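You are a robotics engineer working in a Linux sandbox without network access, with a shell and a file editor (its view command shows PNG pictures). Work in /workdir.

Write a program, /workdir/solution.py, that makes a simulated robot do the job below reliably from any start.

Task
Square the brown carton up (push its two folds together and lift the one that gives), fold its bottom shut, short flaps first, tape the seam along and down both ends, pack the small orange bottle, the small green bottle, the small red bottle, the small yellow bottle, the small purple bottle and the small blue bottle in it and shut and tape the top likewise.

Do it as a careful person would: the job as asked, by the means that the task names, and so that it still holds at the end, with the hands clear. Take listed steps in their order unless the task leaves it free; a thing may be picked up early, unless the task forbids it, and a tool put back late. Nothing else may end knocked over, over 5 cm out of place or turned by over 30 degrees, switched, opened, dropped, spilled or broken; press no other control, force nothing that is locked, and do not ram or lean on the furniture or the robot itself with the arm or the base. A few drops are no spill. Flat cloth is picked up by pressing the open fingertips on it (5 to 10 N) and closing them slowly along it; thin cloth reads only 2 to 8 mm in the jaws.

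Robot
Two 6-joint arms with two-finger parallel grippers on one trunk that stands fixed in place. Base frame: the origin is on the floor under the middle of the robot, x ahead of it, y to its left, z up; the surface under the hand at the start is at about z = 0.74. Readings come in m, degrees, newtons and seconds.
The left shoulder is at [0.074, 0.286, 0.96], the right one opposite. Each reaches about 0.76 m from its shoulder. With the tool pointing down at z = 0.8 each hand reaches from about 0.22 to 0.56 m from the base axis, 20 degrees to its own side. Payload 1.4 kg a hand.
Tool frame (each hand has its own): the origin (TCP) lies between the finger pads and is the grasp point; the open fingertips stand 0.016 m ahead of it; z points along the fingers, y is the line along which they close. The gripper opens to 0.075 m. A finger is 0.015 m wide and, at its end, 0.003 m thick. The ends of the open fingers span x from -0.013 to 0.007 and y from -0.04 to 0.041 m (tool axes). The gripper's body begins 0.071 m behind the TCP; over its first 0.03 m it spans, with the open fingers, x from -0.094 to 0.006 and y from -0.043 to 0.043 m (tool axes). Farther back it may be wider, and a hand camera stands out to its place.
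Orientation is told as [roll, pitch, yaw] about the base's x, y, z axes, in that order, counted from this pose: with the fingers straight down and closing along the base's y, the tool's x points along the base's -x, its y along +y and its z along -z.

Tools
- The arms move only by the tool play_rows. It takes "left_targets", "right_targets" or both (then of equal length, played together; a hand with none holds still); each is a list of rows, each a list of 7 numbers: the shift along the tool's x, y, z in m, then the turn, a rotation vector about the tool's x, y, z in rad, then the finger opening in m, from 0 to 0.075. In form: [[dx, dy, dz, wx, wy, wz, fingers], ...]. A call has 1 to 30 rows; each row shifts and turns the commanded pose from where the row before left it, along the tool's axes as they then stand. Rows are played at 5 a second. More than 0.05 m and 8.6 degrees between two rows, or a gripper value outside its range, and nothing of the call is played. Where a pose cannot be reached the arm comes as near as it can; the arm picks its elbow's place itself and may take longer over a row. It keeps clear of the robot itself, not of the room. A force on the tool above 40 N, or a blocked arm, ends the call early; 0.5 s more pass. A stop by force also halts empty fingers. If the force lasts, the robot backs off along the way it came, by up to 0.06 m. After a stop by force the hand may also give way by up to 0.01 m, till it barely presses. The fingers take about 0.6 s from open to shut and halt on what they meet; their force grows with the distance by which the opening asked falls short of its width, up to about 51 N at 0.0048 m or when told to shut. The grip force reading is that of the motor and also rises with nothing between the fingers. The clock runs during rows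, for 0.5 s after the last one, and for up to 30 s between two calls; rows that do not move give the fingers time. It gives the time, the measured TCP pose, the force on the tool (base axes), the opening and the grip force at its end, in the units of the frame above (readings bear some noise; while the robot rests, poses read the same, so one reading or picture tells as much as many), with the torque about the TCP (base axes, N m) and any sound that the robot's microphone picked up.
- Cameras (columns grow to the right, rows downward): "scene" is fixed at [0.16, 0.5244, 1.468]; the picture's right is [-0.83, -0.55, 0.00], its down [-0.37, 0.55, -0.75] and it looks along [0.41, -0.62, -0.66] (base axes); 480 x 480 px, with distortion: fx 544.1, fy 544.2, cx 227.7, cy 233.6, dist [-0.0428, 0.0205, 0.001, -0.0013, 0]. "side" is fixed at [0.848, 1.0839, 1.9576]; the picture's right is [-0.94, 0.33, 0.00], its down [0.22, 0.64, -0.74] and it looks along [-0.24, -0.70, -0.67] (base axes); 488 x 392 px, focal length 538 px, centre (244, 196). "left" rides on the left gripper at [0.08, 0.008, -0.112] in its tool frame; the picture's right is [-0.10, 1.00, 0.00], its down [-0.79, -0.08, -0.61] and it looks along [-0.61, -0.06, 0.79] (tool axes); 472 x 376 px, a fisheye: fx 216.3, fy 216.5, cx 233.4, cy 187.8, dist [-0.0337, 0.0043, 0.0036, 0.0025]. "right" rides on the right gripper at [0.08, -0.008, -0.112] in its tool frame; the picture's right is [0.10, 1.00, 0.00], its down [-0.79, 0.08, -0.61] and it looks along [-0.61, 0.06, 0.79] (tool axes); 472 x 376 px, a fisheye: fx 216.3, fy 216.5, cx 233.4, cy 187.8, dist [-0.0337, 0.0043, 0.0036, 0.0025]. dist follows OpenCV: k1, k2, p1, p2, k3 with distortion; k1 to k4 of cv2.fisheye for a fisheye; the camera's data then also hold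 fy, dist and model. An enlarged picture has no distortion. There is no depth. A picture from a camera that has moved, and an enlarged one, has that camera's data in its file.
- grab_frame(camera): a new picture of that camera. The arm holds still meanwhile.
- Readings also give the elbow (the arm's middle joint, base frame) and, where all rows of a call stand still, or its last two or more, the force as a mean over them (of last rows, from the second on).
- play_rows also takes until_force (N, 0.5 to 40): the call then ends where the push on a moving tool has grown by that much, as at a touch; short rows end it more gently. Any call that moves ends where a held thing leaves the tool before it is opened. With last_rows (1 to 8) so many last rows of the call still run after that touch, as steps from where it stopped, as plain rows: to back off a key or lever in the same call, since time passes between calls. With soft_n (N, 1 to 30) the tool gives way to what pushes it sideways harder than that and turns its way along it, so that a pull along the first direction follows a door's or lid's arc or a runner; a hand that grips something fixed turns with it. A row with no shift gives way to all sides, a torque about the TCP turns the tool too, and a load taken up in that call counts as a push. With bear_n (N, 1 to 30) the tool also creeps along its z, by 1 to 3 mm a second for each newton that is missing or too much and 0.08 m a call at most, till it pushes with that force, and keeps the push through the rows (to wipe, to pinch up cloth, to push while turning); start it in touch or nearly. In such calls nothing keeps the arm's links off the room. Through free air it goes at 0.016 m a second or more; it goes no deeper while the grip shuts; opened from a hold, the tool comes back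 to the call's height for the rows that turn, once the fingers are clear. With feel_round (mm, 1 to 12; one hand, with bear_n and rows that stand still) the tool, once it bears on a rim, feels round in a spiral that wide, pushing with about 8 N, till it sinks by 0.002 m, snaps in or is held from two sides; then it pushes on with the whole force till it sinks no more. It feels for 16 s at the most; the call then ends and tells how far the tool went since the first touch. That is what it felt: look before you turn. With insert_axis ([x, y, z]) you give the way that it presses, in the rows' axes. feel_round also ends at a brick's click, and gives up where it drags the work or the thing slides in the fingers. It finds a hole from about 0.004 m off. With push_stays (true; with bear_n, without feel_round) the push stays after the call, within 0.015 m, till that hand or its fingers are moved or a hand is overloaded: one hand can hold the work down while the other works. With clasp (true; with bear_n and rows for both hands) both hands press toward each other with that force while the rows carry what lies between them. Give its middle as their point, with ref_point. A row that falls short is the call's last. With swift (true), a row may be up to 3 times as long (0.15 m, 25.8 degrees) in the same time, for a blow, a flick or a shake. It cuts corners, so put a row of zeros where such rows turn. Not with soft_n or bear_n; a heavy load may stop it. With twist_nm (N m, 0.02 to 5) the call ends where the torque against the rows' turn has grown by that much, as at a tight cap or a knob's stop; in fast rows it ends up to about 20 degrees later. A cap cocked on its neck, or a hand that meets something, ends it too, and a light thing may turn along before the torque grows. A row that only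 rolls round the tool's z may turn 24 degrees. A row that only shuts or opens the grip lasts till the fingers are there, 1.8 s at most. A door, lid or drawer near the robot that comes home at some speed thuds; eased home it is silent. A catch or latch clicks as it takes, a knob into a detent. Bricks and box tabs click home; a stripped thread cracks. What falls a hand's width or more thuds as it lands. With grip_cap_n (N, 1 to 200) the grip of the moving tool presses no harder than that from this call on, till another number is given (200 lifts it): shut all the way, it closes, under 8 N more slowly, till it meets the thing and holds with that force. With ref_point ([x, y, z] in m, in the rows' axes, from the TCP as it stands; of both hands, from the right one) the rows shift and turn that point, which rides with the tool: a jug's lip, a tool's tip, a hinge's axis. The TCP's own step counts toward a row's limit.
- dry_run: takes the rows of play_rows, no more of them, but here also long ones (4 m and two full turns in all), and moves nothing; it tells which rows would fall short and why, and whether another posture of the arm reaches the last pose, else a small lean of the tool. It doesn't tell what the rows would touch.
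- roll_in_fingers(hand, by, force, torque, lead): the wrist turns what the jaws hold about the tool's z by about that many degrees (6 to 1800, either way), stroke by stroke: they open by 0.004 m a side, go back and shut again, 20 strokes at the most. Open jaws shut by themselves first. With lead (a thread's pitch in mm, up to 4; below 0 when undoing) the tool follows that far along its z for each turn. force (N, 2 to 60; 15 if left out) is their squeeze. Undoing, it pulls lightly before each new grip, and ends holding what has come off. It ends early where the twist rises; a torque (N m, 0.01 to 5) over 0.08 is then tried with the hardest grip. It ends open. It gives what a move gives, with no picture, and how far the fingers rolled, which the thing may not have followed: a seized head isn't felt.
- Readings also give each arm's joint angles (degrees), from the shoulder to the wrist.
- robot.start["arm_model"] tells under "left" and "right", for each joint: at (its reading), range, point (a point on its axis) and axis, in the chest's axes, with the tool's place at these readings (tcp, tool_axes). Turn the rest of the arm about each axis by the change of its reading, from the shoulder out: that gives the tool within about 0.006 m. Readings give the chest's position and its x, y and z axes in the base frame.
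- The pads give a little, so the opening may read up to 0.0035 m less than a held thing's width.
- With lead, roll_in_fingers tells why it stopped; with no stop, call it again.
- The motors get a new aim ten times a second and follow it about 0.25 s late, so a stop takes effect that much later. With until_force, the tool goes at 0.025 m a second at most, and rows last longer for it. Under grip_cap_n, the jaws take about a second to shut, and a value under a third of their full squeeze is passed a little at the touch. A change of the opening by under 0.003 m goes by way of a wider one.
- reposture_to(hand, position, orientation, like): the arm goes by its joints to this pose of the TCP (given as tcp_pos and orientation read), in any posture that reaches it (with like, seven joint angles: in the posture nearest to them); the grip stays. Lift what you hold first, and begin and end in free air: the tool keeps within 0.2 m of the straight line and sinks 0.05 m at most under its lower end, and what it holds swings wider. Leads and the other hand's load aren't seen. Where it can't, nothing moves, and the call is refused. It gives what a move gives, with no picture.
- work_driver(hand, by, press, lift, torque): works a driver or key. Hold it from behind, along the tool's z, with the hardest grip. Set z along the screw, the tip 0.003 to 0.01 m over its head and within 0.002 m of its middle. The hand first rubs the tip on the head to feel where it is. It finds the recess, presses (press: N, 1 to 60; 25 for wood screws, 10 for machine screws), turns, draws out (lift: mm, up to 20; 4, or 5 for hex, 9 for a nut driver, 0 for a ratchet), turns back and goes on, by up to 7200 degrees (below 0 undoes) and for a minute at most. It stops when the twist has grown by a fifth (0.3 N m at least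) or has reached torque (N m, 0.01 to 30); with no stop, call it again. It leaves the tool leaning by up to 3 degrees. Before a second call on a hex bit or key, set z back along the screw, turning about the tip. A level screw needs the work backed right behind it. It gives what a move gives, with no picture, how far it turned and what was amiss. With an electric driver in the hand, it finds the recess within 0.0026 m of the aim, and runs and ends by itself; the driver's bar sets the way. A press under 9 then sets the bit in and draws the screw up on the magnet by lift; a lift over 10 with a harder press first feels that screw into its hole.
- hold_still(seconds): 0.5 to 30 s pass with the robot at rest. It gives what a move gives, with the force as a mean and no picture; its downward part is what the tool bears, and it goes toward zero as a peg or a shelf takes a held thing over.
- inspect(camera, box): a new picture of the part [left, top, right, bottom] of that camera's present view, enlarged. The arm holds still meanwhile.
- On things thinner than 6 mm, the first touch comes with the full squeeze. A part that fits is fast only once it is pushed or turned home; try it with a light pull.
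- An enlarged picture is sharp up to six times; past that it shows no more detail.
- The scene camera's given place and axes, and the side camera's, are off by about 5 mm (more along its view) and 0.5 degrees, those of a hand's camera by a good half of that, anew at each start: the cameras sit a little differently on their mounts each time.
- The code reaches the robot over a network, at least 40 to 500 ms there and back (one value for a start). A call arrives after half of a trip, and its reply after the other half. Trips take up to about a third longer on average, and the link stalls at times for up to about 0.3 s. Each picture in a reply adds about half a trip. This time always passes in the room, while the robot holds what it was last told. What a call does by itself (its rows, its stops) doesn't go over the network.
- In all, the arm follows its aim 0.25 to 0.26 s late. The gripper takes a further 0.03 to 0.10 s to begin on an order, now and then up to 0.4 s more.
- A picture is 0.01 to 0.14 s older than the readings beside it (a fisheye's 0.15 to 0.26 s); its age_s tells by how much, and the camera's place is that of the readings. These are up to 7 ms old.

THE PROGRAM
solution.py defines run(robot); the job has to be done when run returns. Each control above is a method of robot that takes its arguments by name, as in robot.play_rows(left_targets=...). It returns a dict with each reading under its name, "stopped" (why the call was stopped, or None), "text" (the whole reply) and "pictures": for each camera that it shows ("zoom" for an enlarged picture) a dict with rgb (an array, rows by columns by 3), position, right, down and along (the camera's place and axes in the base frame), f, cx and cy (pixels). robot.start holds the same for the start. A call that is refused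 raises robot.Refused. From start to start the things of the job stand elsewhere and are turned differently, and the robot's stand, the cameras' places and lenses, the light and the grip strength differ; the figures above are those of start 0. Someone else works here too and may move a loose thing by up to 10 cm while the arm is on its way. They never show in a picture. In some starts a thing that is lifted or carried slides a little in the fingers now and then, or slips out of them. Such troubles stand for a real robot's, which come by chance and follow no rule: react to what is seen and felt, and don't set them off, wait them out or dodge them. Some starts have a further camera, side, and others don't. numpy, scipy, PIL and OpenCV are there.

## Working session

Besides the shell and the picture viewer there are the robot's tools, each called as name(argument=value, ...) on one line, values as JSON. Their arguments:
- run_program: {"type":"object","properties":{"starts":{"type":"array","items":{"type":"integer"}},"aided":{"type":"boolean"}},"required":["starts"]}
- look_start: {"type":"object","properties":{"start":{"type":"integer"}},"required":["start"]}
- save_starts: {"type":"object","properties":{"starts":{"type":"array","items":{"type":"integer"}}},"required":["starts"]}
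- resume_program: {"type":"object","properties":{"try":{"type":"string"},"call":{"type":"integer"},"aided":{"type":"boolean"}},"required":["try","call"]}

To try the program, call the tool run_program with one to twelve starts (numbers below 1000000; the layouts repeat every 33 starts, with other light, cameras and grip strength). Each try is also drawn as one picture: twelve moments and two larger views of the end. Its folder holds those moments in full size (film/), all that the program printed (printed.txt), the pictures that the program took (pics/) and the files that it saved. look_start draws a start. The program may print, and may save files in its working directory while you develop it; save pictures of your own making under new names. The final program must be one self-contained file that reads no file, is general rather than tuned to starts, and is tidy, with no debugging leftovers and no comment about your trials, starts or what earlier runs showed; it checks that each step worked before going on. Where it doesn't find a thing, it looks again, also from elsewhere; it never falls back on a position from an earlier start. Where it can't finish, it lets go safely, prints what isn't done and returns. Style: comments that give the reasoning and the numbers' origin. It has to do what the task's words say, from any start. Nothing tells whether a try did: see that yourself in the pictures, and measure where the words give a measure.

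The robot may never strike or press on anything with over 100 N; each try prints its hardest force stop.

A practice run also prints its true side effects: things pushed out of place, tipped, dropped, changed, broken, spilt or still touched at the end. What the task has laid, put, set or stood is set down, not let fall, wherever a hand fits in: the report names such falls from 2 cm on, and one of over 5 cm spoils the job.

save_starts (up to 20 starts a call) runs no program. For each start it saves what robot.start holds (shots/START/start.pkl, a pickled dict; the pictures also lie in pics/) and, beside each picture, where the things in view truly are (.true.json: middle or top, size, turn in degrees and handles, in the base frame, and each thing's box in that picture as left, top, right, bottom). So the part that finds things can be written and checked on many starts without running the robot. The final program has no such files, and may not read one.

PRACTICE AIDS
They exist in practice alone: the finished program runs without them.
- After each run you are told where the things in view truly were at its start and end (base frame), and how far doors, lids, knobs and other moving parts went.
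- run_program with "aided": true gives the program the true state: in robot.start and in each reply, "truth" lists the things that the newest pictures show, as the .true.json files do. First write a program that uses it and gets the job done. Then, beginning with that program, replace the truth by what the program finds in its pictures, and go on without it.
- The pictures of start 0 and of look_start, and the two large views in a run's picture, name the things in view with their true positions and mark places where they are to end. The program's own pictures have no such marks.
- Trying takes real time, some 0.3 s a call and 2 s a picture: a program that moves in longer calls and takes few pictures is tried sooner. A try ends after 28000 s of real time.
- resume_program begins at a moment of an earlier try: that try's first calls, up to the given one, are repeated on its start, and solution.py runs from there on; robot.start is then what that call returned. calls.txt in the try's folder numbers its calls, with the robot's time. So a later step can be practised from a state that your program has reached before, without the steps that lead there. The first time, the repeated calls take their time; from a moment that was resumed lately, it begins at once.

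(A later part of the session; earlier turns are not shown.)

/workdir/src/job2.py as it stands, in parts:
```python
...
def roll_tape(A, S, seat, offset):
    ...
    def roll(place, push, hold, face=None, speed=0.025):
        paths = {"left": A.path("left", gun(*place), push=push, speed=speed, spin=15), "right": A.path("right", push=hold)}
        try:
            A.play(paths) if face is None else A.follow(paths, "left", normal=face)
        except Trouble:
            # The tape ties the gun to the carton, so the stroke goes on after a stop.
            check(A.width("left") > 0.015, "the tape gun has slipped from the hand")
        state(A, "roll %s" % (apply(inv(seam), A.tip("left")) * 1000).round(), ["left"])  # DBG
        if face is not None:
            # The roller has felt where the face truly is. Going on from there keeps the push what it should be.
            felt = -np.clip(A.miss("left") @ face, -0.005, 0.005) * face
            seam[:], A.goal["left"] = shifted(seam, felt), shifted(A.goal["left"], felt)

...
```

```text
truly, at the start (base frame, m): brown carton middle [0.475, 0.127, 0.742], turned -65.0 degrees; small orange bottle middle [0.685, -0.05, 0.793], turned 119.0 degrees; brown carton inside top [0.424, 0.104, 0.798], turned -65.0 degrees; small green bottle middle [0.473, -0.124, 0.793], turned 90.0 degrees; small red bottle middle [0.408, -0.203, 0.793], turned 134.0 degrees; small yellow bottle middle [0.56, -0.181, 0.793], turned -71.0 degrees; small purple bottle middle [0.494, -0.257, 0.793], turned -139.0 degrees; small blue bottle middle [0.615, -0.278, 0.793], turned 176.0 degrees; folded blue t-shirt middle [0.495, 0.615, 0.771], turned -179.0 degrees; blue tape gun middle [0.544, 0.345, 0.769], turned 8.0 degrees; folded white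 t-shirt middle [0.501, 0.61, 0.75], turned 179.0 degrees; brown carton left bottom flap middle [0.386, 0.113, 0.748], turned to 0.0 degrees (shut 90.0, open 0.0); brown carton left wall middle [0.465, 0.15, 0.748], turned to 2.0 degrees (shut 90.0, open 0.0); brown carton left top flap middle [0.543, 0.187, 0.748], turned to 0.0 degrees (shut 90.0, open 0.0); brown carton front bottom flap middle [0.393, 0.089, 0.742], turned to 0.0 degrees (shut 90.0, open 0.0)
truly, at the end (base frame, m): brown carton middle [0.417, 0.061, 0.804], turned 23.0 degrees; small orange bottle middle [0.477, 0.061, 0.801], turned -122.0 degrees; brown carton inside top [0.439, 0.008, 0.748], turned 23.0 degrees; small green bottle middle [0.494, 0.019, 0.801], turned -180.0 degrees; small red bottle middle [0.382, 0.012, 0.801], turned 7.0 degrees; small yellow bottle middle [0.406, -0.039, 0.801], turned -58.0 degrees; small purple bottle middle [0.424, 0.034, 0.797], turned -30.0 degrees; small blue bottle middle [0.454, -0.009, 0.797], turned -72.0 degrees; folded blue t-shirt middle [0.495, 0.615, 0.771], turned -179.0 degrees; brown carton left top flap middle [0.391, -0.011, 0.863], turned to 89.9 degrees (shut 90.0, open 0.0); brown carton left wall middle [0.366, -0.023, 0.804], turned to 88.1 degrees (shut 90.0, open 0.0); folded white t-shirt middle [0.501, 0.61, 0.75], turned 179.0 degrees; brown carton back top flap middle [0.454, -0.017, 0.867], turned to 90.3 degrees (shut 90.0, open 0.0); brown carton back wall middle [0.465, -0.043, 0.804], turned to 91.9 degrees (shut 90.0, open 0.0)
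truly, parts that move: brown carton left bottom flap turns from 90 (shut) to 0 (open) degrees: 0 at the start, -1 to 98 on the way, 89.6 at the end; brown carton left wall turns from 90 (shut) to 0 (open) degrees: 2 at the start, 2 to 135 on the way, 88.1 at the end; brown carton left top flap turns from 90 (shut) to 0 (open) degrees: 0 at the start, 0 to 94 on the way, 89.9 at the end; brown carton front bottom flap turns from 90 (shut) to 0 (open) degrees: 0 at the start, -2.7 to 90.4 on the way, 90 at the end; brown carton right bottom flap turns from 90 (shut) to 0 (open) degrees: -0 at the start, -0 to 105.9 on the way, 89.5 at the end; brown carton back bottom flap turns from 90 (shut) to 0 (open) degrees: 0 at the start, -117 to 90.4 on the way, 90 at the end; brown carton back wall turns from 90 (shut) to 0 (open) degrees: 178 at the start, 45 to 178 on the way, 91.9 at the end; brown carton back top flap turns from 90 (shut) to 0 (open) degrees: 0 at the start, -1.4 to 90.4 on the way, 90.3 at the end

start 2035: the program ran to its end; ended at 1859 s after 1116 calls; force stops 0; side effects: none; picture: runs/064_start2035/film.png
truly, at the start (base frame, m): brown carton middle [0.332, 0.123, 0.742], turned -118.0 degrees; small orange bottle middle [0.533, -0.07, 0.793], turned -129.0 degrees; brown carton inside top [0.282, 0.15, 0.798], turned -118.0 degrees; small green bottle middle [0.238, -0.151, 0.793], turned 178.0 degrees; small red bottle middle [0.458, -0.169, 0.793], turned 2.0 degrees; small yellow bottle middle [0.347, -0.119, 0.793], turned -121.0 degrees; small purple bottle middle [0.406, -0.326, 0.793], turned -154.0 degrees; small blue bottle middle [0.388, -0.215, 0.793], turned -49.0 degrees; brown carton back wall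 middle [0.279, 0.027, 0.749], turned to 178.0 degrees (shut 90.0, open 0.0); brown carton right wall middle [0.267, 0.004, 0.744], turned to 2.0 degrees (shut 90.0, open 0.0); brown carton back bottom flap middle [0.199, 0.07, 0.749], turned to 0.0 degrees (shut 90.0, open 0.0); brown carton right bottom flap middle [0.191, 0.046, 0.744], turned to -0.0 degrees (shut 90.0, open 0.0); brown carton back top flap middle [0.359, -0.017, 0.749], turned to 0.0 degrees (shut 90.0, open 0.0); brown carton left wall middle [0.344, 0.145, 0.748], turned to 2.0 degrees (shut 90.0, open 0.0); brown carton front bottom flap middle [0.252, 0.167, 0.742], turned to 0.0 degrees (shut 90.0, open 0.0); brown carton left bottom flap middle [0.267, 0.187, 0.748], turned to 0.0 degrees (shut 90.0, open 0.0)
truly, at the end (base frame, m): brown carton middle [0.401, 0.075, 0.804], turned 28.0 degrees; small orange bottle middle [0.463, 0.077, 0.801], turned -47.0 degrees; brown carton inside top [0.427, 0.024, 0.748], turned 28.0 degrees; small green bottle middle [0.238, -0.151, 0.793], turned 178.0 degrees; small red bottle middle [0.464, -0.229, 0.793], turned -6.0 degrees; small yellow bottle middle [0.295, -0.236, 0.793], turned -137.0 degrees; small purple bottle middle [0.406, -0.326, 0.793], turned -154.0 degrees; small blue bottle middle [0.377, -0.233, 0.793], turned -52.0 degrees; folded blue t-shirt middle [0.345, 0.665, 0.771], turned -179.0 degrees; folded white t-shirt middle [0.351, 0.66, 0.75], turned 179.0 degrees; blue tape gun middle [0.323, 0.325, 0.769], turned 65.0 degrees; brown carton left top flap middle [0.356, -0.013, 0.892], turned to 0.0 degrees (shut 90.0, open 0.0); brown carton back top flap middle [0.456, -0.025, 0.896], turned to -0.5 degrees (shut 90.0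, open 0.0); brown carton left wall middle [0.356, -0.013, 0.805], turned to 88.7 degrees (shut 90.0, open 0.0); brown carton back wall middle [0.456, -0.025, 0.805], turned to 91.3 degrees (shut 90.0, open 0.0)
truly, parts that move: brown carton back wall turns from 90 (shut) to 0 (open) degrees: 178 at the start, 45 to 178 on the way, 91.3 at the end; brown carton right wall turns from 90 (shut) to 0 (open) degrees: 2 at the start, 2 to 135 on the way, 88.7 at the end; brown carton back bottom flap turns from 90 (shut) to 0 (open) degrees: 0 at the start, -110.2 to 90.4 on the way, 89.7 at the end; brown carton right bottom flap turns from 90 (shut) to 0 (open) degrees: -0 at the start, -0.8 to 102.2 on the way, 89.6 at the end; brown carton back top flap turns from 90 (shut) to 0 (open) degrees: 0 at the start, -0.9 to 0.6 on the way, -0.5 at the end; brown carton left wall turns from 90 (shut) to 0 (open) degrees: 2 at the start, 2 to 135 on the way, 88.7 at the end; brown carton front bottom flap turns from 90 (shut) to 0 (open) degrees: 0 at the start, -5.1 to 90.4 on the way, 89.9 at the end; brown carton left bottom flap turns from 90 (shut) to 0 (open) degrees: 0 at the start, 0 to 98 on the way, 89.6 at the end

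start 2039: the program ran to its end; ended at 1766 s after 976 calls; force stops 0; side effects: none; picture: runs/064_start2039/film.png
truly, at the start (base frame, m): brown carton middle [0.453, 0.131, 0.742], turned -90.0 degrees; small orange bottle middle [0.37, -0.137, 0.793], turned -54.0 degrees; brown carton inside top [0.397, 0.131, 0.798], turned -90.0 degrees; small green bottle middle [0.567, -0.192, 0.793], turned -57.0 degrees; small red bottle middle [0.482, -0.103, 0.793], turned -4.0 degrees; small yellow bottle middle [0.449, -0.196, 0.793], turned 25.0 degrees; small purple bottle middle [0.359, -0.297, 0.793], turned -174.0 degrees; small blue bottle middle [0.421, -0.268, 0.793], turned 178.0 degrees; brown carton back bottom flap middle [0.363, 0.021, 0.749], turned to 0.0 degrees (shut 90.0, open 0.0); brown carton front bottom flap middle [0.363, 0.131, 0.742], turned to 0.0 degrees (shut 90.0, open 0.0); brown carton left bottom flap middle [0.366, 0.156, 0.748], turned to 0.0 degrees (shut 90.0, open 0.0); brown carton back wall middle [0.454, 0.021, 0.749], turned to 178.0 degrees (shut 90.0, open 0.0); brown carton left wall middle [0.453, 0.156, 0.748], turned to 2.0 degrees (shut 90.0, open 0.0); brown carton back top flap middle [0.545, 0.022, 0.749], turned to 0.0 degrees (shut 90.0, open 0.0); brown carton left top flap middle [0.54, 0.157, 0.748], turned to 0.0 degrees (shut 90.0, open 0.0); brown carton front top flap middle [0.544, 0.131, 0.742], turned to 0.0 degrees (shut 90.0, open 0.0)
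truly, at the end (base frame, m): brown carton middle [0.403, 0.075, 0.804], turned 25.0 degrees; small orange bottle middle [0.464, 0.075, 0.801], turned 29.0 degrees; brown carton inside top [0.427, 0.023, 0.748], turned 25.0 degrees; small green bottle middle [0.478, 0.031, 0.801], turned 38.0 degrees; small red bottle middle [0.368, 0.03, 0.801], turned 90.0 degrees; small yellow bottle middle [0.39, -0.022, 0.801], turned 60.0 degrees; small purple bottle middle [0.41, 0.049, 0.797], turned -66.0 degrees; small blue bottle middle [0.438, 0.0, 0.797], turned -76.0 degrees; folded blue t-shirt middle [0.445, 0.615, 0.771], turned -179.0 degrees; folded white t-shirt middle [0.451, 0.61, 0.75], turned 179.0 degrees; brown carton left top flap middle [0.378, 0.0, 0.863], turned to 89.9 degrees (shut 90.0, open 0.0); brown carton left wall middle [0.353, -0.012, 0.804], turned to 90.6 degrees (shut 90.0, open 0.0); brown carton back top flap middle [0.438, -0.003, 0.867], turned to 90.4 degrees (shut 90.0, open 0.0); brown carton back wall middle [0.45, -0.029, 0.804], turned to 89.4 degrees (shut 90.0, open 0.0)
truly, parts that move: brown carton back bottom flap turns from 90 (shut) to 0 (open) degrees: 0 at the start, -118.9 to 90.4 on the way, 90 at the end; brown carton front bottom flap turns from 90 (shut) to 0 (open) degrees: 0 at the start, -2.3 to 90.4 on the way, 90 at the end; brown carton left bottom flap turns from 90 (shut) to 0 (open) degrees: 0 at the start, 0 to 96.5 on the way, 89.6 at the end; brown carton back wall turns from 90 (shut) to 0 (open) degrees: 178 at the start, 45 to 178 on the way, 89.4 at the end; brown carton left wall turns from 90 (shut) to 0 (open) degrees: 2 at the start, 2 to 135 on the way, 90.6 at the end; brown carton back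 top flap turns from 90 (shut) to 0 (open) degrees: 0 at the start, -0.7 to 90.4 on the way, 90.4 at the end; brown carton left top flap turns from 90 (shut) to 0 (open) degrees: 0 at the start, 0 to 96.9 on the way, 89.9 at the end; brown carton front top flap turns from 90 (shut) to 0 (open) degrees: 0 at the start, -2.3 to 90.5 on the way, 90.3 at the end

start 2038: the program ran to its end; ended at 1409 s after 827 calls; force stops 0; side effects: none; picture: runs/064_start2038/film.png
truly, at the start (base frame, m): brown carton middle [0.483, 0.126, 0.742], turned -89.0 degrees; small orange bottle middle [0.469, -0.107, 0.793], turned -135.0 degrees; brown carton inside top [0.426, 0.125, 0.798], turned -89.0 degrees; small green bottle middle [0.634, -0.321, 0.793], turned 89.0 degrees; small red bottle middle [0.723, -0.037, 0.793], turned -106.0 degrees; small yellow bottle middle [0.461, -0.271, 0.793], turned 67.0 degrees; small purple bottle middle [0.641, -0.149, 0.793], turned 122.0 degrees; small blue bottle middle [0.589, -0.253, 0.793], turned 19.0 degrees; brown carton back bottom flap middle [0.393, 0.015, 0.749], turned to 0.0 degrees (shut 90.0, open 0.0); brown carton front bottom flap middle [0.392, 0.125, 0.742], turned to 0.0 degrees (shut 90.0, open 0.0); brown carton left bottom flap middle [0.396, 0.15, 0.748], turned to 0.0 degrees (shut 90.0, open 0.0); brown carton back wall middle [0.484, 0.016, 0.749], turned to 178.0 degrees (shut 90.0, open 0.0); brown carton left wall middle [0.483, 0.151, 0.748], turned to 2.0 degrees (shut 90.0, open 0.0); brown carton back top flap middle [0.575, 0.017, 0.749], turned to 0.0 degrees (shut 90.0, open 0.0); brown carton left top flap middle [0.569, 0.152, 0.748], turned to 0.0 degrees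 (shut 90.0, open 0.0); brown carton front top flap middle [0.574, 0.127, 0.742], turned to 0.0 degrees (shut 90.0, open 0.0)
truly, at the end (base frame, m): brown carton middle [0.457, 0.034, 0.804], turned 18.0 degrees; small orange bottle middle [0.518, 0.025, 0.801], turned -62.0 degrees; brown carton inside top [0.475, -0.02, 0.748], turned 18.0 degrees; small green bottle middle [0.536, -0.019, 0.801], turned -147.0 degrees; small red bottle middle [0.417, -0.003, 0.801], turned -102.0 degrees; small yellow bottle middle [0.431, -0.061, 0.801], turned 76.0 degrees; small purple bottle middle [0.463, 0.007, 0.797], turned -146.0 degrees; small blue bottle middle [0.479, -0.041, 0.797], turned 121.0 degrees; brown carton left top flap middle [0.424, -0.037, 0.863], turned to 89.9 degrees (shut 90.0, open 0.0); brown carton left wall middle [0.397, -0.046, 0.804], turned to 90.3 degrees (shut 90.0, open 0.0); brown carton back top flap middle [0.483, -0.047, 0.867], turned to 90.3 degrees (shut 90.0, open 0.0); brown carton back wall middle [0.492, -0.074, 0.804], turned to 89.7 degrees (shut 90.0, open 0.0); folded blue t-shirt middle [0.545, 0.615, 0.771], turned -179.0 degrees; brown carton left bottom flap middle [0.424, -0.037, 0.745], turned to 89.6 degrees (shut 90.0, open 0.0); brown carton front top flap middle [0.466, 0.008, 0.867], turned to 90.3 degrees (shut 90.0, open 0.0)
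truly, parts that move: brown carton back bottom flap turns from 90 (shut) to 0 (open) degrees: 0 at the start, -109 to 90.4 on the way, 90 at the end; brown carton front bottom flap turns from 90 (shut) to 0 (open) degrees: 0 at the start, -3.9 to 90.4 on the way, 90 at the end; brown carton left bottom flap turns from 90 (shut) to 0 (open) degrees: 0 at the start, 0 to 95.3 on the way, 89.6 at the end; brown carton back wall turns from 90 (shut) to 0 (open) degrees: 178 at the start, 45 to 178 on the way, 89.7 at the end; brown carton left wall turns from 90 (shut) to 0 (open) degrees: 2 at the start, 2 to 135 on the way, 90.3 at the end; brown carton back top flap turns from 90 (shut) to 0 (open) degrees: 0 at the start, -1.7 to 90.4 on the way, 90.3 at the end; brown carton left top flap turns from 90 (shut) to 0 (open) degrees: 0 at the start, -0.2 to 98.7 on the way, 89.9 at the end; brown carton front top flap turns from 90 (shut) to 0 (open) degrees: 0 at the start, -2.9 to 90.4 on the way, 90.3 at the end

start 2046: the program ran to its end; ended at 932 s after 560 calls; force stops 0; side effects: tape gun on the floor; picture: runs/064_start2046/film.png
truly, at the start (base frame, m): brown carton middle [0.419, 0.122, 0.742], turned -71.0 degrees; small orange bottle middle [0.522, -0.324, 0.793], turned -30.0 degrees; brown carton inside top [0.365, 0.103, 0.798], turned -71.0 degrees; small green bottle middle [0.388, -0.162, 0.793], turned 78.0 degrees; small red bottle middle [0.478, -0.145, 0.793], turned 131.0 degrees; small yellow bottle middle [0.643, -0.293, 0.793], turned 147.0 degrees; small purple bottle middle [0.565, -0.209, 0.793], turned 109.0 degrees; small blue bottle middle [0.374, -0.272, 0.793], turned -164.0 degrees; brown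 carton left bottom flap middle [0.328, 0.117, 0.748], turned to 0.0 degrees (shut 90.0, open 0.0); brown carton front bottom flap middle [0.333, 0.092, 0.742], turned to 0.0 degrees (shut 90.0, open 0.0); brown carton back bottom flap middle [0.369, -0.012, 0.749], turned to 0.0 degrees (shut 90.0, open 0.0); brown carton left wall middle [0.41, 0.146, 0.748], turned to 2.0 degrees (shut 90.0, open 0.0); brown carton back wall middle [0.455, 0.018, 0.749], turned to 178.0 degrees (shut 90.0, open 0.0); brown carton left top flap middle [0.492, 0.174, 0.748], turned to 0.0 degrees (shut 90.0, open 0.0); brown carton front top flap middle [0.504, 0.152, 0.742], turned to 0.0 degrees (shut 90.0, open 0.0); brown carton back top flap middle [0.54, 0.048, 0.749], turned to 0.0 degrees (shut 90.0, open 0.0)
truly, at the end (base frame, m): brown carton middle [0.366, 0.038, 0.858], turned -145.0 degrees; small orange bottle middle [0.522, -0.324, 0.793], turned -30.0 degrees; brown carton inside top [0.399, -0.008, 0.915], turned -145.0 degrees; small green bottle middle [0.454, -0.251, 0.793], turned 63.0 degrees; small red bottle middle [0.425, -0.336, 0.793], turned 105.0 degrees; small yellow bottle middle [0.544, -0.394, 0.793], turned 136.0 degrees; small purple bottle middle [0.565, -0.209, 0.793], turned 109.0 degrees; small blue bottle middle [0.374, -0.272, 0.793], turned -164.0 degrees; brown carton right wall middle [0.333, -0.056, 0.858], turned to 89.8 degrees (shut 90.0, open 0.0); brown carton right bottom flap middle [0.355, -0.039, 0.919], turned to 85.6 degrees (shut 90.0, open 0.0); folded blue t-shirt middle [0.445, 0.615, 0.771], turned -179.0 degrees; brown carton back bottom flap middle [0.422, -0.04, 0.943], turned to 39.5 degrees (shut 90.0, open 0.0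); folded white t-shirt middle [0.451, 0.61, 0.75], turned 179.0 degrees; brown carton back wall middle [0.432, -0.055, 0.858], turned to 90.2 degrees (shut 90.0, open 0.0); brown carton right top flap middle [0.332, -0.055, 0.772], turned to 0.2 degrees (shut 90.0, open 0.0); brown carton front bottom flap middle [0.379, 0.021, 0.94], turned to 48.9 degrees (shut 90.0, open 0.0)
truly, parts that move: brown carton left bottom flap turns from 90 (shut) to 0 (open) degrees: 0 at the start, 0 to 95.6 on the way, 85.8 at the end; brown carton front bottom flap turns from 90 (shut) to 0 (open) degrees: 0 at the start, -1.1 to 90.4 on the way, 48.9 at the end; brown carton back bottom flap turns from 90 (shut) to 0 (open) degrees: 0 at the start, -120 to 90.4 on the way, 39.5 at the end; brown carton left wall turns from 90 (shut) to 0 (open) degrees: 2 at the start, 2 to 135 on the way, 89.8 at the end; brown carton back wall turns from 90 (shut) to 0 (open) degrees: 178 at the start, 45 to 178 on the way, 90.2 at the end; brown carton left top flap turns from 90 (shut) to 0 (open) degrees: 0 at the start, 0 to 0 on the way, 0 at the end; brown carton front top flap turns from 90 (shut) to 0 (open) degrees: 0 at the start, 0 to 1.5 on the way, 1.5 at the end; brown carton back top flap turns from 90 (shut) to 0 (open) degrees: 0 at the start, -0.8 to 0.8 on the way, -0 at the end

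start 2047: the program ran to its end; ended at 1414 s after 948 calls; force stops 0; side effects: none; picture: runs/064_start2047/film.png
truly, at the start (base frame, m): brown carton middle [0.386, 0.049, 0.742], turned -97.0 degrees; small orange bottle middle [0.34, -0.424, 0.793], turned 55.0 degrees; brown carton inside top [0.329, 0.057, 0.798], turned -97.0 degrees; small green bottle middle [0.431, -0.232, 0.793], turned 19.0 degrees; small red bottle middle [0.362, -0.191, 0.793], turned -97.0 degrees; small yellow bottle middle [0.243, -0.185, 0.793], turned -25.0 degrees; small purple bottle middle [0.505, -0.241, 0.793], turned 141.0 degrees; small blue bottle middle [0.295, -0.275, 0.793], turned 92.0 degrees; brown carton left bottom flap middle [0.302, 0.085, 0.748], turned to 0.0 degrees (shut 90.0, open 0.0); brown carton front bottom flap middle [0.295, 0.061, 0.742], turned to 0.0 degrees (shut 90.0, open 0.0); brown carton back bottom flap middle [0.282, -0.048, 0.749], turned to 0.0 degrees (shut 90.0, open 0.0); brown carton left wall middle [0.389, 0.074, 0.748], turned to 2.0 degrees (shut 90.0, open 0.0); brown carton back wall middle [0.372, -0.06, 0.749], turned to 178.0 degrees (shut 90.0, open 0.0); brown carton right wall middle [0.369, -0.085, 0.744], turned to 2.0 degrees (shut 90.0, open 0.0); brown carton left top flap middle [0.475, 0.063, 0.748], turned to 0.0 degrees (shut 90.0, open 0.0); brown carton front top flap middle [0.476, 0.038, 0.742], turned to 0.0 degrees (shut 90.0, open 0.0)
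truly, at the end (base frame, m): brown carton middle [0.398, 0.081, 0.804], turned 23.0 degrees; small orange bottle middle [0.452, 0.079, 0.801], turned -172.0 degrees; brown carton inside top [0.42, 0.028, 0.748], turned 23.0 degrees; small green bottle middle [0.473, 0.042, 0.801], turned 104.0 degrees; small red bottle middle [0.357, 0.033, 0.801], turned 6.0 degrees; small yellow bottle middle [0.386, -0.013, 0.801], turned -14.0 degrees; small purple bottle middle [0.404, 0.055, 0.797], turned -110.0 degrees; small blue bottle middle [0.433, 0.017, 0.797], turned 156.0 degrees; folded blue t-shirt middle [0.345, 0.565, 0.771], turned -179.0 degrees; folded white t-shirt middle [0.351, 0.56, 0.75], turned 179.0 degrees; brown carton left top flap middle [0.372, 0.008, 0.863], turned to 89.9 degrees (shut 90.0, open 0.0); brown carton left wall middle [0.346, -0.004, 0.804], turned to 88.6 degrees (shut 90.0, open 0.0); brown carton back top flap middle [0.434, 0.003, 0.867], turned to 90.3 degrees (shut 90.0, open 0.0); brown carton back wall middle [0.445, -0.023, 0.804], turned to 91.4 degrees (shut 90.0, open 0.0)
truly, parts that move: brown carton left bottom flap turns from 90 (shut) to 0 (open) degrees: 0 at the start, 0 to 99.2 on the way, 89.6 at the end; brown carton front bottom flap turns from 90 (shut) to 0 (open) degrees: 0 at the start, -4.7 to 90.4 on the way, 90 at the end; brown carton back bottom flap turns from 90 (shut) to 0 (open) degrees: 0 at the start, -119 to 90.4 on the way, 90 at the end; brown carton left wall turns from 90 (shut) to 0 (open) degrees: 2 at the start, 2 to 135 on the way, 88.6 at the end; brown carton back wall turns from 90 (shut) to 0 (open) degrees: 178 at the start, 45 to 178 on the way, 91.4 at the end; brown carton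 right wall turns from 90 (shut) to 0 (open) degrees: 2 at the start, 2 to 135 on the way, 88.6 at the end; brown carton left top flap turns from 90 (shut) to 0 (open) degrees: 0 at the start, -3.2 to 98.7 on the way, 89.9 at the end; brown carton front top flap turns from 90 (shut) to 0 (open) degrees: 0 at the start, -2.5 to 90.4 on the way, 90.3 at the end
```

```bash
cd /workdir; for s in 2020 2022 2023 2024 2025 2026 2030 2035 2039 2038 2046 2047; do echo "## $s"; grep -h '^==\|Trouble\|GAVE\|CRASH' runs/064_start$s/out.txt | sed 's/ t=[0-9]*//; s/== //; s/Trouble: /!/' | tr '\n' ' '; echo; done
```

```text
## 2020
0survey @1 1square_up @26 1raised @167 2shut @211 !the held thing left the tool. 3turn_over @573 4pack @614 !the bottle does not go in. 5shut @827 6return_gun @1039 7next @1056 
## 2022
0survey @1 1square_up @26 1raised @133 2shut @170 3turn_over @401 4pack @448 5shut @622 6return_gun @850 7next @867 
## 2023
0survey @1 1square_up @26 1raised @104 2shut @145 !the strip of tape is broken or too short. 3turn_over @526 4pack @575 5shut @760 !the flap does not go down. !the flap does not go down. !the flap does not go down. !the flap does not go down. !the flap does not go down. !the flap does not go down. !the flap does not go down. GAVE UP 
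## 2024
0survey @1 1square_up @26 1raised @133 2shut @171 !the fingertip has slid off its place on the flap. 3turn_over @442 4pack @493 5shut @672 6return_gun @871 7next @890 
## 2025
0survey @1 1square_up @27 1raised @110 2shut @147 !the strip of tape is broken or too short. !the carton is not to be seen as it should be. !the strip of tape is broken or too short. !the carton is not to be seen as it should be. !the strip of tape is broken or too short. !the carton is not to be seen as it should be. !the strip of tape is broken or too short. !the carton is not to be seen as it should be. !the strip of tape is broken or too short. !the carton is not to be seen as it should be. !the strip of tape is broken or too short. !the carton is not to be seen as it should be. !the strip of tape is broken or too short. GAVE UP 
## 2026
0survey @1 1square_up @25 1raised @115 2shut @158 3turn_over @375 4pack @423 5shut @590 !the strip of tape is broken or too short. 6return_gun @917 7next @933 
## 2030
0survey @1 1square_up @25 1raised @141 2shut @179 3turn_over @406 4pack @450 !the held thing left the tool. 5shut @701 6return_gun @894 7next @910 
## 2035
0survey @1 1square_up @27 1raised @190 2shut @236 !the strip of tape is broken or too short. 3turn_over @620 4pack @670 !the green bottle is not to be seen. !the green bottle is not to be seen. !the green bottle is not to be seen. !the green bottle is not to be seen. !the green bottle is not to be seen. !the green bottle is not to be seen. !the green bottle is not to be seen. GAVE UP 
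## 2039
0survey @1 1square_up @24 1raised @115 2shut @160 3turn_over @395 4pack @443 5shut @620 6return_gun @956 7next @976 
## 2038
0survey @1 1square_up @25 1raised @142 2shut @182 3turn_over @406 4pack @446 5shut @612 6return_gun @811 7next @827 
## 2046
0survey @1 1square_up @25 1raised @122 2shut @165 !the held thing left the tool. !the tape gun is not to be seen. !the tape gun is not to be seen. !the tape gun is not to be seen. !the tape gun is not to be seen. !the tape gun is not to be seen. !the tape gun is not to be seen. GAVE UP 
## 2047
0survey @1 1square_up @27 !the held thing left the tool. 1raised @167 2shut @210 !the held thing left the tool. 3turn_over @473 4pack @521 5shut @703 6return_gun @927 7next @947 
```

```bash
cd /workdir; sed -n '/== 5shut/,$p' runs/064_start2023/out.txt | grep -v '^  spot' | sed 's/ C \[.*\] y/ y/' | cut -c1-210 | head -48
```

```text
== 5shut @760 t=1383
  look#764 sr q0.89 K(0.417 0.022 0.869; -158) 91 -1 -7 1 8 90 90 90 90 err(12 -4 2; -1) [-1.4  0.7 -1.6  0.  -1.6  0. ]
  look#767 sl q0.91 K(0.417 0.023 0.869; -159) 91 -3 -7 -1 7 90 90 90 90 err(11 -2 2; -2) [-0.3 -1.1  0.4 -2.4 -1.3 -2.1]
pinched #773 | l e(-2 -1 1; -1 1 1) F(0.0 -0.3 4.8) w3.0 | y21 t90 bB90 W90 fT8 rB90 rT3
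  look#777 rs q0.89 K(0.417 0.023 0.869; -159) 90 -2 -2 -0 7 90 90 90 90 err(12 -3 1; -1) [-1.5  0.2 -0.6 -0.3 -0.8  0.7]
ready 1 #781 | l e(-2 -1 1; -1 1 1) F(0.6 1.4 4.9) w2.9 | r e(1 1 1; -0 -0 0) F(0.0 0.2 0.2) w74.6 | y22 t90 W90 fT8 lB90 rT3
  look#786 r q0.9 K(0.422 0.026 0.869; -158) 90 7 -2 -1 7 90 90 90 90 err(16 -3 2; -1) [-1.4  0.1 -0.5 -0.9 -0.3  0.7]
fold 26 3 [28. 33.] #786 | l e(-3 2 -1; -2 2 2) F(8.0 4.1 0.4) w2.9 | r e(-5 -4 2; -0 -1 -1) F(-14.5 -8.0 8.7) w74.4 | y23 t90 W90 fT8 lB90 lT3 rT3
  look#789 r q0.89 K(0.427 0.028 0.869; -157) 90 11 -2 -1 7 90 90 90 90 err(17 -4 2; -2) [-1.3  0.1 -0.4 -1.  -0.   0.9]
fold 31 3 [29. 33.] #789 | l e(1 8 -1; -1 2 3) F(10.9 5.9 1.3) w3.0 | r e(-5 -6 4; -1 -2 -2) F(-17.8 -8.9 10.6) w74.4 | y25 t90 W90 fT8 lB90 lT3 rT3
  look#792 r q0.87 K(0.431 0.029 0.869; -156) 90 8 -2 -0 7 90 90 90 90 err(17 -4 2; -2) [-1.2  0.2 -0.2 -1.1  0.3  0.9]
fold 31 3 [29. 33.] #792 | l e(4 11 -1; -1 2 4) F(11.6 7.0 2.0) w3.0 | r e(-6 -8 4; -1 -2 -2) F(-21.1 -10.8 11.3) w74.2 | y26 t90 W90 fT8 lB90 lT3 rT3
Trouble: the flap does not go down.
end #792 | l e(4 11 -1; -1 2 4) F(11.6 7.0 2.0) w3.0 | r e(-6 -8 4; -1 -2 -2) F(-21.1 -10.8 11.3) w74.2 | y26 t90 W90 fT8 lB90 lT3 rT3
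   refind None 0.88 0.88
  look#804 s q0.88 K(0.431 0.032 0.869; -154) 91 1 -2 -1 7 90 90 90 90 err(11 -3 2; -1)
  look#809 slr q0.88 K(0.431 0.033 0.868; -154) 90 2 -2 -1 9 90 90 90 90 err(12 -2 2; -1) [-0.2 -1.1  0.3 -2.9 -1.9 -1.6] [-1.4 -0.3  0.1 -1.  -1.4  0.3]
  look#816 sr q0.91 K(0.430 0.032 0.869; -154) 90 2 -2 0 10 90 90 90 90 err(11 -3 2; -1) [-1.7 -0.3  0.1 -1.1 -1.8  0.1]
  look#819 sl q0.9 K(0.431 0.032 0.869; -154) 91 0 -2 -1 7 90 90 90 90 err(11 -3 2; -1) [-0.2 -0.9  0.3 -2.4 -1.3 -1.5]
pinched #823 | l e(-3 -3 4; -1 1 1) F(-0.2 1.5 3.7) w3.0 | y26 t90 bB90 W90 fB90 fT8 rT3
  look#827 rs q0.88 K(0.429 0.030 0.869; -154) 90 -1 2 -1 7 90 90 90 90 err(11 -3 0; -0) [-1.9 -0.2  0.2 -0.9 -1.6  0. ]
ready 1 #829 | l e(-3 -3 4; -1 1 1) F(-1.2 1.8 2.5) w2.9 | r e(-1 -1 -0; -1 0 0) F(-0.7 -0.8 0.2) w74.6 | y26 t90 W89 fT8 lB90 rT3
  look#834 r q0.89 K(0.436 0.033 0.869; -154) 90 14 2 -1 7 90 90 90 90 err(15 -4 2; -2) [-1.8 -0.4  0.2 -1.4 -1.2 -0. ]
fold 27 4 [24. 35.] #834 | l e(-0 2 1; -1 2 2) F(7.9 5.7 0.1) w3.0 | r e(-4 -2 3; -0 -1 -1) F(-15.4 -8.7 8.9) w74.4 | y28 t90 W89 fT8 lB90 lT3 rT3
  look#837 r q0.88 K(0.443 0.036 0.869; -152) 90 16 2 -0 7 90 90 90 90 err(15 -5 2; -2) [-1.7 -0.4  0.4 -1.4 -0.9  0.2]
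fold 32 3 [25. 35.] #837 | l e(5 8 0; -1 2 4) F(9.2 6.9 -0.4) w3.2 | r e(-4 -4 5; -0 -2 -1) F(-18.5 -10.1 10.9) w74.4 | y30 t90 W89 fT8 lB90 lT3 rT3
  look#839 r q0.87 K(0.449 0.039 0.869; -150) 89 15 3 0 7 90 90 90 90 err(16 -6 2; -1) [-1.6 -0.5  0.5 -1.3 -0.7  0.4]
fold 31 2 [25. 35.] #839 | l e(9 14 1; -1 1 5) F(11.9 9.4 0.4) w3.4 | r e(-5 -5 6; -1 -2 -1) F(-22.1 -11.7 10.4) w74.2 | y31 t90 W89 fT8 lB90 lT3 rT3
Trouble: the flap does not go down.
end #839 | l e(9 14 1; -1 1 5) F(11.9 9.4 0.4) w3.4 | r e(-5 -5 6; -1 -2 -1) F(-22.1 -11.7 10.4) w74.2 | y31 t90 W89 fT8 lB90 lT3 rT3
   refind None 0.89 0.89
  look#849 s q0.89 K(0.448 0.044 0.869; -149) 91 2 -1 -1 9 90 90 90 90 err(11 -3 2; -1)
  look#854 slr q0.82 K(0.449 0.044 0.869; -148) 90 2 -8 0 9 90 90 90 90 err(11 -3 2; 0) [-0.1 -0.9  0.2 -2.7 -2.  -1.2] [-1.7 -0.7  0.6 -1.3 -1.6  0. ]
  look#861 sr q0.93 K(0.448 0.044 0.868; -148) 91 3 -3 0 10 90 90 90 90 err(11 -3 2; -0) [-2.1 -0.7  0.6 -1.2 -1.9 -0.3]
  look#866 slr q0.85 K(0.449 0.042 0.869; -148) 91 3 -3 0 11 90 90 90 90 err(11 -5 2; 0) [-0.2 -0.9  0.2 -2.6 -1.8 -1.7] [-1.6 -0.4  0.4 -1.2 -1.   0.1]
clasped #868 | l e(0 -0 3; -1 -0 -0) F(-7.3 7.8 5.9) w74.6 | r e(-3 -1 -5; -0 1 0) F(4.0 -5.7 -0.5) w0.0 | y33 t90 bB90 W89 fB90 fT8 lB90
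rolled #872 | l e(2 -2 2; -1 -1 -0) F(0.8 4.3 1.0) w74.6 | r e(-1 -3 -5; -2 0 -1) F(4.8 -3.7 -4.0) w0.0 | y26 t90 bB90 W89 fB90 fT8 lB90
   refind None 0.84 0.84
  look#877 slr q0.84 K(0.418 0.017 0.869; -155) 91 4 -3 0 10 90 90 90 90 err(12 -5 2; -1) [-0.1 -0.8  0.2 -2.5 -2.1 -2. ] [-1.4 -0.4  0.3 -1.  -1.   0.3]
  look#880 sl q0.91 K(0.417 0.020 0.869; -155) 91 1 -2 -1 7 90 90 90 90 err(12 -3 2; -1) [-0.2 -0.7  0.1 -2.4 -1.6 -1.7]
pinched #884 | l e(-3 -1 1; -1 1 1) F(2.5 0.0 5.2) w3.0 | y25 t90 bB90 W89 fT8 rT3
  look#889 rs q0.9 K(0.414 0.018 0.869; -155) 90 0 1 -1 7 90 90 90 90 err(10 -3 1; -0) [-1.5 -0.3  0.3 -1.  -1.   0.4]
ready 1 #893 | l e(-4 -1 2; -1 2 1) F(0.9 1.2 2.8) w2.9 | r e(-0 -1 -0; -0 -0 -0) F(-0.9 -0.4 -0.1) w75.0 | y25 t90 W89 fT8 lB90 rT3
  look#898 r q0.88 K(0.421 0.022 0.869; -154) 90 12 2 -0 7 90 90 90 90 err(14 -4 2; -2) [-1.4 -0.4  0.4 -1.4 -0.6  0.5]
fold 28 3 [25. 35.] #898 | l e(-1 6 -1; -1 3 2) F(9.0 5.1 -0.1) w2.9 | r e(-5 -2 4; 0 -1 -1) F(-15.7 -7.9 9.3) w75.0 | y28 t90 W89 fT8 lB90 lT3 rT3
  look#901 r q0.87 K(0.427 0.025 0.869; -153) 90 15 2 0 7 90 90 90 90 err(15 -4 2; -2) [-1.3 -0.5  0.5 -1.4 -0.3  0.6]
fold 31 3 [26. 35.] #901 | l e(3 12 -1; -1 2 4) F(11.3 6.3 -0.5) w3.0 | r e(-4 -5 5; -1 -2 -1) F(-19.7 -9.9 10.6) w74.9 | y29 t90 W89 fT8 lB90 lT3 rT3
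  look#904 r q0.86 K(0.432 0.027 0.869; -151) 90 12 2 0 6 90 90 90 90 err(14 -6 2; -2) [-1.3 -0.5  0.7 -1.4 -0.2  0.7]
```

```bash
cd /workdir; for s in 2023 2025 2026 2035 2039; do echo "## $s"; grep 'taped\|heard r\|heard S\|slid\|tilt\|Trouble\|^==' runs/064_start$s/out.txt | grep -v '>' | cut -c1-130 | sed -n '/2shut/,$p' | head -22; done
```

```text
## 2023
== 2shut @145 t=290
   tilt 0
   slid [ 1.5 -1.  -1. ] [-1.   1.5 -4. ]
   heard rrrrSrrS
   taped 0.35 [1.  1.  1.  0.9 1.  1.  2.5 2.7]
Trouble: the strip of tape is broken or too short.
   taped 0.35 [1.  1.  1.  1.  1.  0.9 2.6 2.6]
   tilt 0
   slid [ 0.  -0.5 -4.5] [-0.5  2.  -3.5]
   heard rrrrrrrrrrrrrrrS
   taped 0.35 [2.6 2.6 2.5 2.6 2.6 2.6 2.7 2.6]
   taped 0.45 [1.7 1.6 1.6 1.6 1.4 1.  1.  1.1 1. ]
   taped 0.32 [2.3 2.3 2.  1.1 1.  1.  1.  1.  1. ]
   taped 0.45 [1.6 1.5 1.5 1.5 1.6 1.6 1.6 1.6 1.6]
   taped 0.33 [2.7 2.6 2.5 2.5 2.3 2.3 2.3 2.2 1.5]
== 3turn_over @526 t=963
== 4pack @575 t=1046
== 5shut @760 t=1383
Trouble: the flap does not go down.
Trouble: the flap does not go down.
Trouble: the flap does not go down.
Trouble: the flap does not go down.
## 2025
== 2shut @147 t=293
   tilt 2
   slid [2.5 1.  0. ] [-1.  0.  0.]
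   heard rrrrrrrrrrrrrrrrS
   taped 0.03 [18.7  1.4  0.9  0.8  0.7  0.3  0.7  0.4]
Trouble: the strip of tape is broken or too short.
Trouble: the carton is not to be seen as it should be.
   taped 0.04 [16.2  1.5  1.3  1.3  1.4  0.9  0.7  0.4]
   taped 0.02 [1.3 1.2 1.  0.5 0.6 0.7 0.4 0.7]
   tilt 7
   slid [ 2.5  1.5 -1.5] [-1.  0.  1.]
   heard rrrrrrrrrrrrrrrrrS
   taped 0.04 [19.9 10.3  0.9  0.7  0.7  0.9  0.8  0.5]
Trouble: the strip of tape is broken or too short.
Trouble: the carton is not to be seen as it should be.
   taped 0.03 [5.9 1.1 0.9 0.8 0.6 0.5 0.4 0.6]
   tilt 6
   slid [ 1.   1.5 -1. ] [-1.  -0.5  1. ]
   heard rrrrrrrrrrrrrrrrS
   taped 0.04 [1.  1.1 1.  0.3 0.9 0.8 0.4 0.6]
Trouble: the strip of tape is broken or too short.
Trouble: the carton is not to be seen as it should be.
## 2026
== 2shut @158 t=299
   tilt 3
   slid [1.  1.5 1. ] [-0.5 -1.  -1. ]
   heard rrrrrrrrrrrrrrrS
   taped 0.33 [2.6 2.6 2.5 2.6 2.5 2.5 2.6 2.5]
   taped 0.46 [1.5 1.5 1.6 1.5 1.3 1.  1.  1.  1. ]
   taped 0.34 [2.4 2.4 2.4 2.3 1.2 1.  1.  1.  1. ]
   taped 0.46 [1.6 1.5 1.5 1.5 1.5 1.5 1.5 1.6 1.6]
   taped 0.35 [2.4 2.4 2.4 2.4 2.4 2.4 2.3 2.4 2.3]
== 3turn_over @375 t=653
== 4pack @423 t=733
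== 5shut @590 t=1035
   tilt 0
   slid [0.  0.5 3.5] [-0.5  0.   0. ]
   heard rrrrrrrrrrrrrrrrSrS
   taped 0.32 [2.6 2.6 2.6 2.6 2.6 2.5 2.6 2.6]
   taped 0.44 [1.6 1.7 1.7 1.7 1.3 1.1 1.6 2.  2. ]
   taped 0.34 [1.1 1.  1.  1.  1.  1.3 2.2 2.2 2.2]
   taped 0.44 [1.7 1.7 1.7 1.6 1.7 1.7 1.6 1.7 1.7]
   taped 0.34 [2.4 2.4 2.5 2.5 2.6 2.2 1.  1.  1. ]
Trouble: the strip of tape is broken or too short.
   taped 0.32 [2.6 2.6 2.6 2.6 2.6 2.6 2.6 2.6]
## 2035
== 2shut @236 t=389
   tilt 8
   slid [-2.  -0.5 -2.5] [-0.5  1.5 -4. ]
   heard rrrrrrrrrrrrS
   taped 0.34 [2.5 2.4 2.4 2.4 2.4 2.5 2.5 2.4]
   taped 0.45 [1.5 1.6 1.6 1.5 1.3 1.  1.1 1.  0.9]
   taped 0.34 [1.4 1.  1.  1.  1.  1.  1.  1.  1. ]
   taped 0.46 [1.7 1.7 1.7 1.7 1.5 1.5 1.5 1.5 1.6]
   taped 0.34 [2.6 2.6 2.6 2.6 2.6 2.5 1.2 1.  1. ]
Trouble: the strip of tape is broken or too short.
   taped 0.35 [2.3 2.4 2.4 2.4 2.4 2.4 2.4 2.4]
   taped 0.34 [2.4 2.4 2.4 2.4 2.5 2.5 2.4 2.5]
   taped 0.45 [1.6 1.7 1.7 1.6 1.3 0.9 1.  1.  1. ]
   taped 0.33 [1.4 1.  1.  1.  1.  1.  1.  1.  1. ]
   taped 0.45 [1.8 1.8 1.7 1.8 1.9 1.7 1.7 1.7 1.7]
   taped 0.34 [2.8 2.7 2.8 2.7 2.7 2.8 1.2 1.  1. ]
   tilt 4
   slid [2. 0. 0.] [ 1.   1.  -3.5]
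   heard rrrrrrrrrrrrrS
   taped 0.35 [2.4 2.4 2.4 2.4 2.4 2.4 2.5 2.5]
   taped 0.45 [1.5 1.8 1.6 1.5 1.  0.9 1.  1.  1. ]
   taped 0.33 [2.5 2.6 2.5 2.4 1.2 1.  1.  1.  1. ]
## 2039
== 2shut @160 t=326
   tilt 5
   slid [-2.  1. -2.] [-1.   0.  -1.5]
   heard rrrrrrrrrrrrrrrS
   taped 0.32 [2.5 2.6 2.5 2.5 2.6 2.5 1.4 0.1]
   taped 0.44 [1.5 1.5 1.5 1.5 1.3 1.  1.  1.  1. ]
   taped 0.34 [2.3 2.3 2.2 2.2 1.4 1.  1.  1.  1. ]
   taped 0.45 [1.6 1.5 1.5 1.5 1.5 1.5 1.5 1.5 1.5]
   taped 0.35 [2.4 2.4 2.4 2.3 2.3 2.3 2.3 2.3 2.2]
== 3turn_over @395 t=729
== 4pack @443 t=817
== 5shut @620 t=1163
   tilt 0
   slid [0.  1.5 3. ] [ 7.   0.5 -6. ]
   tilt 0
   slid [1.  0.  3.5] [ 0.  1. -1.]
   tilt 0
   slid [1. 0. 4.] [ 0.   1.  -0.5]
   tilt 0
   slid [-1.  -0.5  3. ] [ 0.  1. -1.]
   heard rSrrrrrrrrrrrrrrrrrSrS
   taped 0.3 [2.7 2.7 2.8 2.8 2.8 2.8 1.3 0.4]
```

```bash
cd /workdir; grep -n 'fT[0-9]' runs/064_start2023/out.txt | head -3 | cut -c1-200; sed -n '/== 3turn/,/== 4pack/p' runs/064_start2023/out.txt | sed 's/ C \[.*\] y/ y/; s/ err.*//' | cut -c1-170; echo; grep -B9 -A3 -m1 'held thing' runs/064_start2046/out.txt | cut -c1-230; echo; grep -m1 -B22 'green bottle is not' runs/064_start2035/out.txt | cut -c1-150;  grep -m1 -B3 -A6 'broken' runs/064_start2025/out.txt | cut -c1-150
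```

```text
61:lifted #156 | l e(-7 2 -5; 1 2 -0) F(-0.2 0.6 -5.1) w21.8 | C [0.35, 0.043, 0.858] y-176 t90 bB-35 W94 fT11 | G [0.469, 0.259, 0.79] y4 t2
62:put #161 | l e(2 4 -2; 1 -1 0) F(-0.2 -0.4 0.4) w59.8 | C [0.35, 0.043, 0.858] y-176 t90 bB-35 W94 fT11
67:clasped #176 | l e(2 -1 4; -0 -1 0) F(-3.1 6.4 1.8) w74.9 | r e(1 -2 -1; -0 0 -0) F(2.4 -5.1 -0.7) w0.0 | C [0.348, 0.022, 0.858] y-162 t90 bB-40 W89 fT10
== 3turn_over @526 t=963
  look#530 sr q0.86 K(0.403 0.027 0.795; 23) 90 0 -5 -1 6 90 90 90 90
  spot#531 scene b(4 -1; 1.01) y(5 -4; 0.93) p(3 1; 1.01) g(3 1; 0.99) r(4 4; 1.02) o(5 0; 0.99)
  spot#532 right r(1 -1; 0.97) g(-2 -5; 0.99) o(3 -5; 0.96) p(-2 -7; 0.97)
  look#537 slr q0.82 K(0.403 0.027 0.795; 23) 90 0 -6 -2 9 90 90 90 90
clasped #539 | l e(2 2 0; -0 -0 0) F(-4.0 7.9 0.8) w74.9 | r e(-2 -0 -1; -0 0 0) F(3.6 -6.4 0.7) w0.0 | y-156 t90 bB90 W90 fB90 fT11 lB90
rolled #545 | l e(0 1 1; 1 2 -1) F(-3.6 4.9 1.1) w74.9 | r e(-1 3 3; 1 -0 1) F(3.0 -3.7 0.2) w0.0 | y116 t93 bB90 W90 fB90 fT10 lB90 rB90
   refind None 0.89 0.78
  look#552 slr q0.89 K(0.463 0.048 0.830; 21) 90 0 -6 -1 10 90 90 90 90
  look#558 slr q0.91 K(0.461 0.048 0.830; 21) 91 1 -6 -2 10 90 90 90 90
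clasped #561 | l e(3 2 2; -0 -0 0) F(-2.9 7.8 1.8) w74.9 | r e(-5 -0 -5; -0 1 0) F(3.1 -6.7 0.2) w0.0 | y13 t90 bB90 W90 fB90 fT10 lB90
rolled #567 | l e(2 -4 5; -1 -1 -0) F(-5.4 5.4 4.0) w74.9 | r e(5 1 5; -1 -1 -0) F(2.3 -5.4 0.3) w0.0 | y25 t89 bB90 W90 fB90 fT10 rB90
   refind None 0.91 0.66
  look#574 slr q0.91 K(0.419 0.018 0.868; -157) 91 -0 -7 -1 10 90 90 90 90
== 4pack @575 t=1046

  look#282 r q0.84 K(0.411 0.015 0.920; -153) 90 89 90 86 90 0 0 -0 0 err(12 6 -1; 0) [-0.1 -0.8  0.5 -3.9 -1.6 -0.5]
fold 73 83 [-56.  28.] #282 | l e(2 3 2; 1 -1 -0) F(-0.3 0.9 9.8) w0.0 | r e(-3 -7 -10; -3 0 -0) F(-0.6 -0.5 5.2) w74.1 | C [0.373, 0.059, 0.858] y-153 t90 bB87 W90 fB90 lB90 rB90
  look#285 r q0.86 K(0.410 0.014 0.920; -153) 90 89 90 87 89 0 0 -0 0 err(11 5 -1; 0) [-0.1 -0.7  0.4 -3.8 -1.4 -0.6]
fold 93 86 [-57.  28.] #285 | l e(2 3 2; 1 -1 -0) F(-1.5 2.3 10.3) w0.0 | r e(-1 -5 -1; -2 -0 0) F(1.6 -1.4 12.4) w74.1 | C [0.373, 0.059, 0.858] y-153 t90 bB89 W90 fB90 lB90 rB90
held #289 | l e(-1 1 1; -0 -0 -1) F(0.6 0.1 -0.9) w0.0 | r e(-2 -4 -1; -2 -0 0) F(0.9 -0.9 14.6) w73.8 | C [0.373, 0.06, 0.858] y-153 t90 bB90 W90 fB90 lB90 rB90
   gun [0.006 0.01  0.   ] 0
lifted #302 | l e(6 2 5; 1 -1 -0) F(-0.4 0.0 -4.2) w21.8 | C [0.373, 0.061, 0.858] y-153 t90 bB90 W90 fB90 lB90 rB90 | G [0.346, 0.319, 0.771] y65 t1
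  look#304 sr q0.89 K(0.411 0.015 0.920; -153) 91 90 90 91 89 0 0 -0 0 err(12 4 -1; 0) [-0.2 -0.7  0.4 -4.  -1.6 -0.2]
   tilt 4
!! 306 stopped in row 30 (left hand): the held thing left the tool; the commanded pose is now the measured one [] [0.0717 0.0213]
Trouble: the held thing left the tool.
end #306 | l e(-0 -0 -0; 0 0 0) F(0.0 0.2 -0.1) w0.0 | r e(-0 -0 -0; 0 0 0) F(-1.6 -0.9 4.9) w74.1 | C [0.373, 0.061, 0.858] y-153 t90 bB87 W90 fB88 lB89 rB89 | G [0.346, 0.319, 0.772] y65 t1
      > heard: thud, thud

   packed o(-61 -30 -68; t1)
   noted [-50. -33.  -0.]
  spot#703 right y(-11 -0; 1.03) b(-12 -0; 1.02)
  spot#705 right y(-11 -0; 1.02) b(-12 -0; 1.02)
  spot#706 scene y(-12 -0; 1.03) p(-13 0; 1.06) b(-12 0; 1.04) r(-12 -2; 1.02)
  spot#708 right y(-14 -7; 1.01) b(-17 -8; 1.01) p(-18 -7; 1.02)
  spot#709 scene y(-12 -0; 1.03) p(-13 0; 1.06) b(-11 0; 1.04) r(-12 -2; 1.01)
  spot#711 right b(-13 -5; 1.01) p(-15 -4; 1.03) r(-11 -6; 1.01)
  spot#712 scene y(-12 -0; 1.03) p(-13 0; 1.06) b(-11 0; 1.04) r(-12 -2; 1.01)
  spot#714 right b(-11 -2; 1.04) r(-10 -4; 1.03)
  spot#715 scene y(-12 -0; 1.03) p(-13 0; 1.07) b(-11 0; 1.04) r(-12 -2; 1.01)
  spot#717 right y(-11 -3; 1.02) b(-12 -3; 1.03) p(-14 -1; 1.05) r(-12 -4; 1.03)
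  spot#718 scene p(-13 0; 1.06) b(-11 0; 1.04) r(-12 -2; 1.01)
  spot#720 right r(-11 -7; 1.02)
  spot#721 scene y(-13 -1; 0.99)
  spot#723 right r(-12 -8; 1.01)
  spot#724 scene y(-12 -0; 1.03) p(-13 0; 1.07) b(-11 -0; 1.03) r(-12 -2; 1.01)
  spot#726 right b(-13 -4; 1.01) p(-14 -3; 1.03) r(-13 -5; 1.00)
  spot#727 scene y(-12 -1; 1.02) p(-13 0; 1.06) b(-11 0; 1.04) r(-12 -2; 1.01)
  spot#729 right r(-13 -8; 1.00)
  spot#730 scene y(-12 -0; 1.03) p(-13 0; 1.06) b(-11 0; 1.04) r(-12 -2; 1.01)
   lying green [ 0.666 -0.168] -91 0.16 [0.238, -0.151, 0.793]
Trouble: the green bottle is not to be seen.
   heard rrrrrrrrrrrrrrrrS
  look#366 sr q0.72 K(0.414 0.022 0.920; -152) 92 90 90 91 89 0 0 -0 0 err(3 4 -1; 0) [-0.  -0.3 -0.  -0.7 -0.3  0.8]
   taped 0.03 [18.7  1.4  0.9  0.8  0.7  0.3  0.7  0.4]
Trouble: the strip of tape is broken or too short.
end #367 | l e(-6 -8 3; -0 1 0) F(-0.2 -0.4 -0.2) w74.8 | r e(-4 1 3; -0 -0 -0) F(1.0 -0.8 0.7) w74.6 | C [0.383, 0.067, 0.858] y-152 t90 bB90 W91 rB9
   refind None 0.04 0.1
   refind None 0.1 0.04
   refind None 0.1 0.07
   refind None 0.1 0.07
   refind scene 0.1 0.1
```

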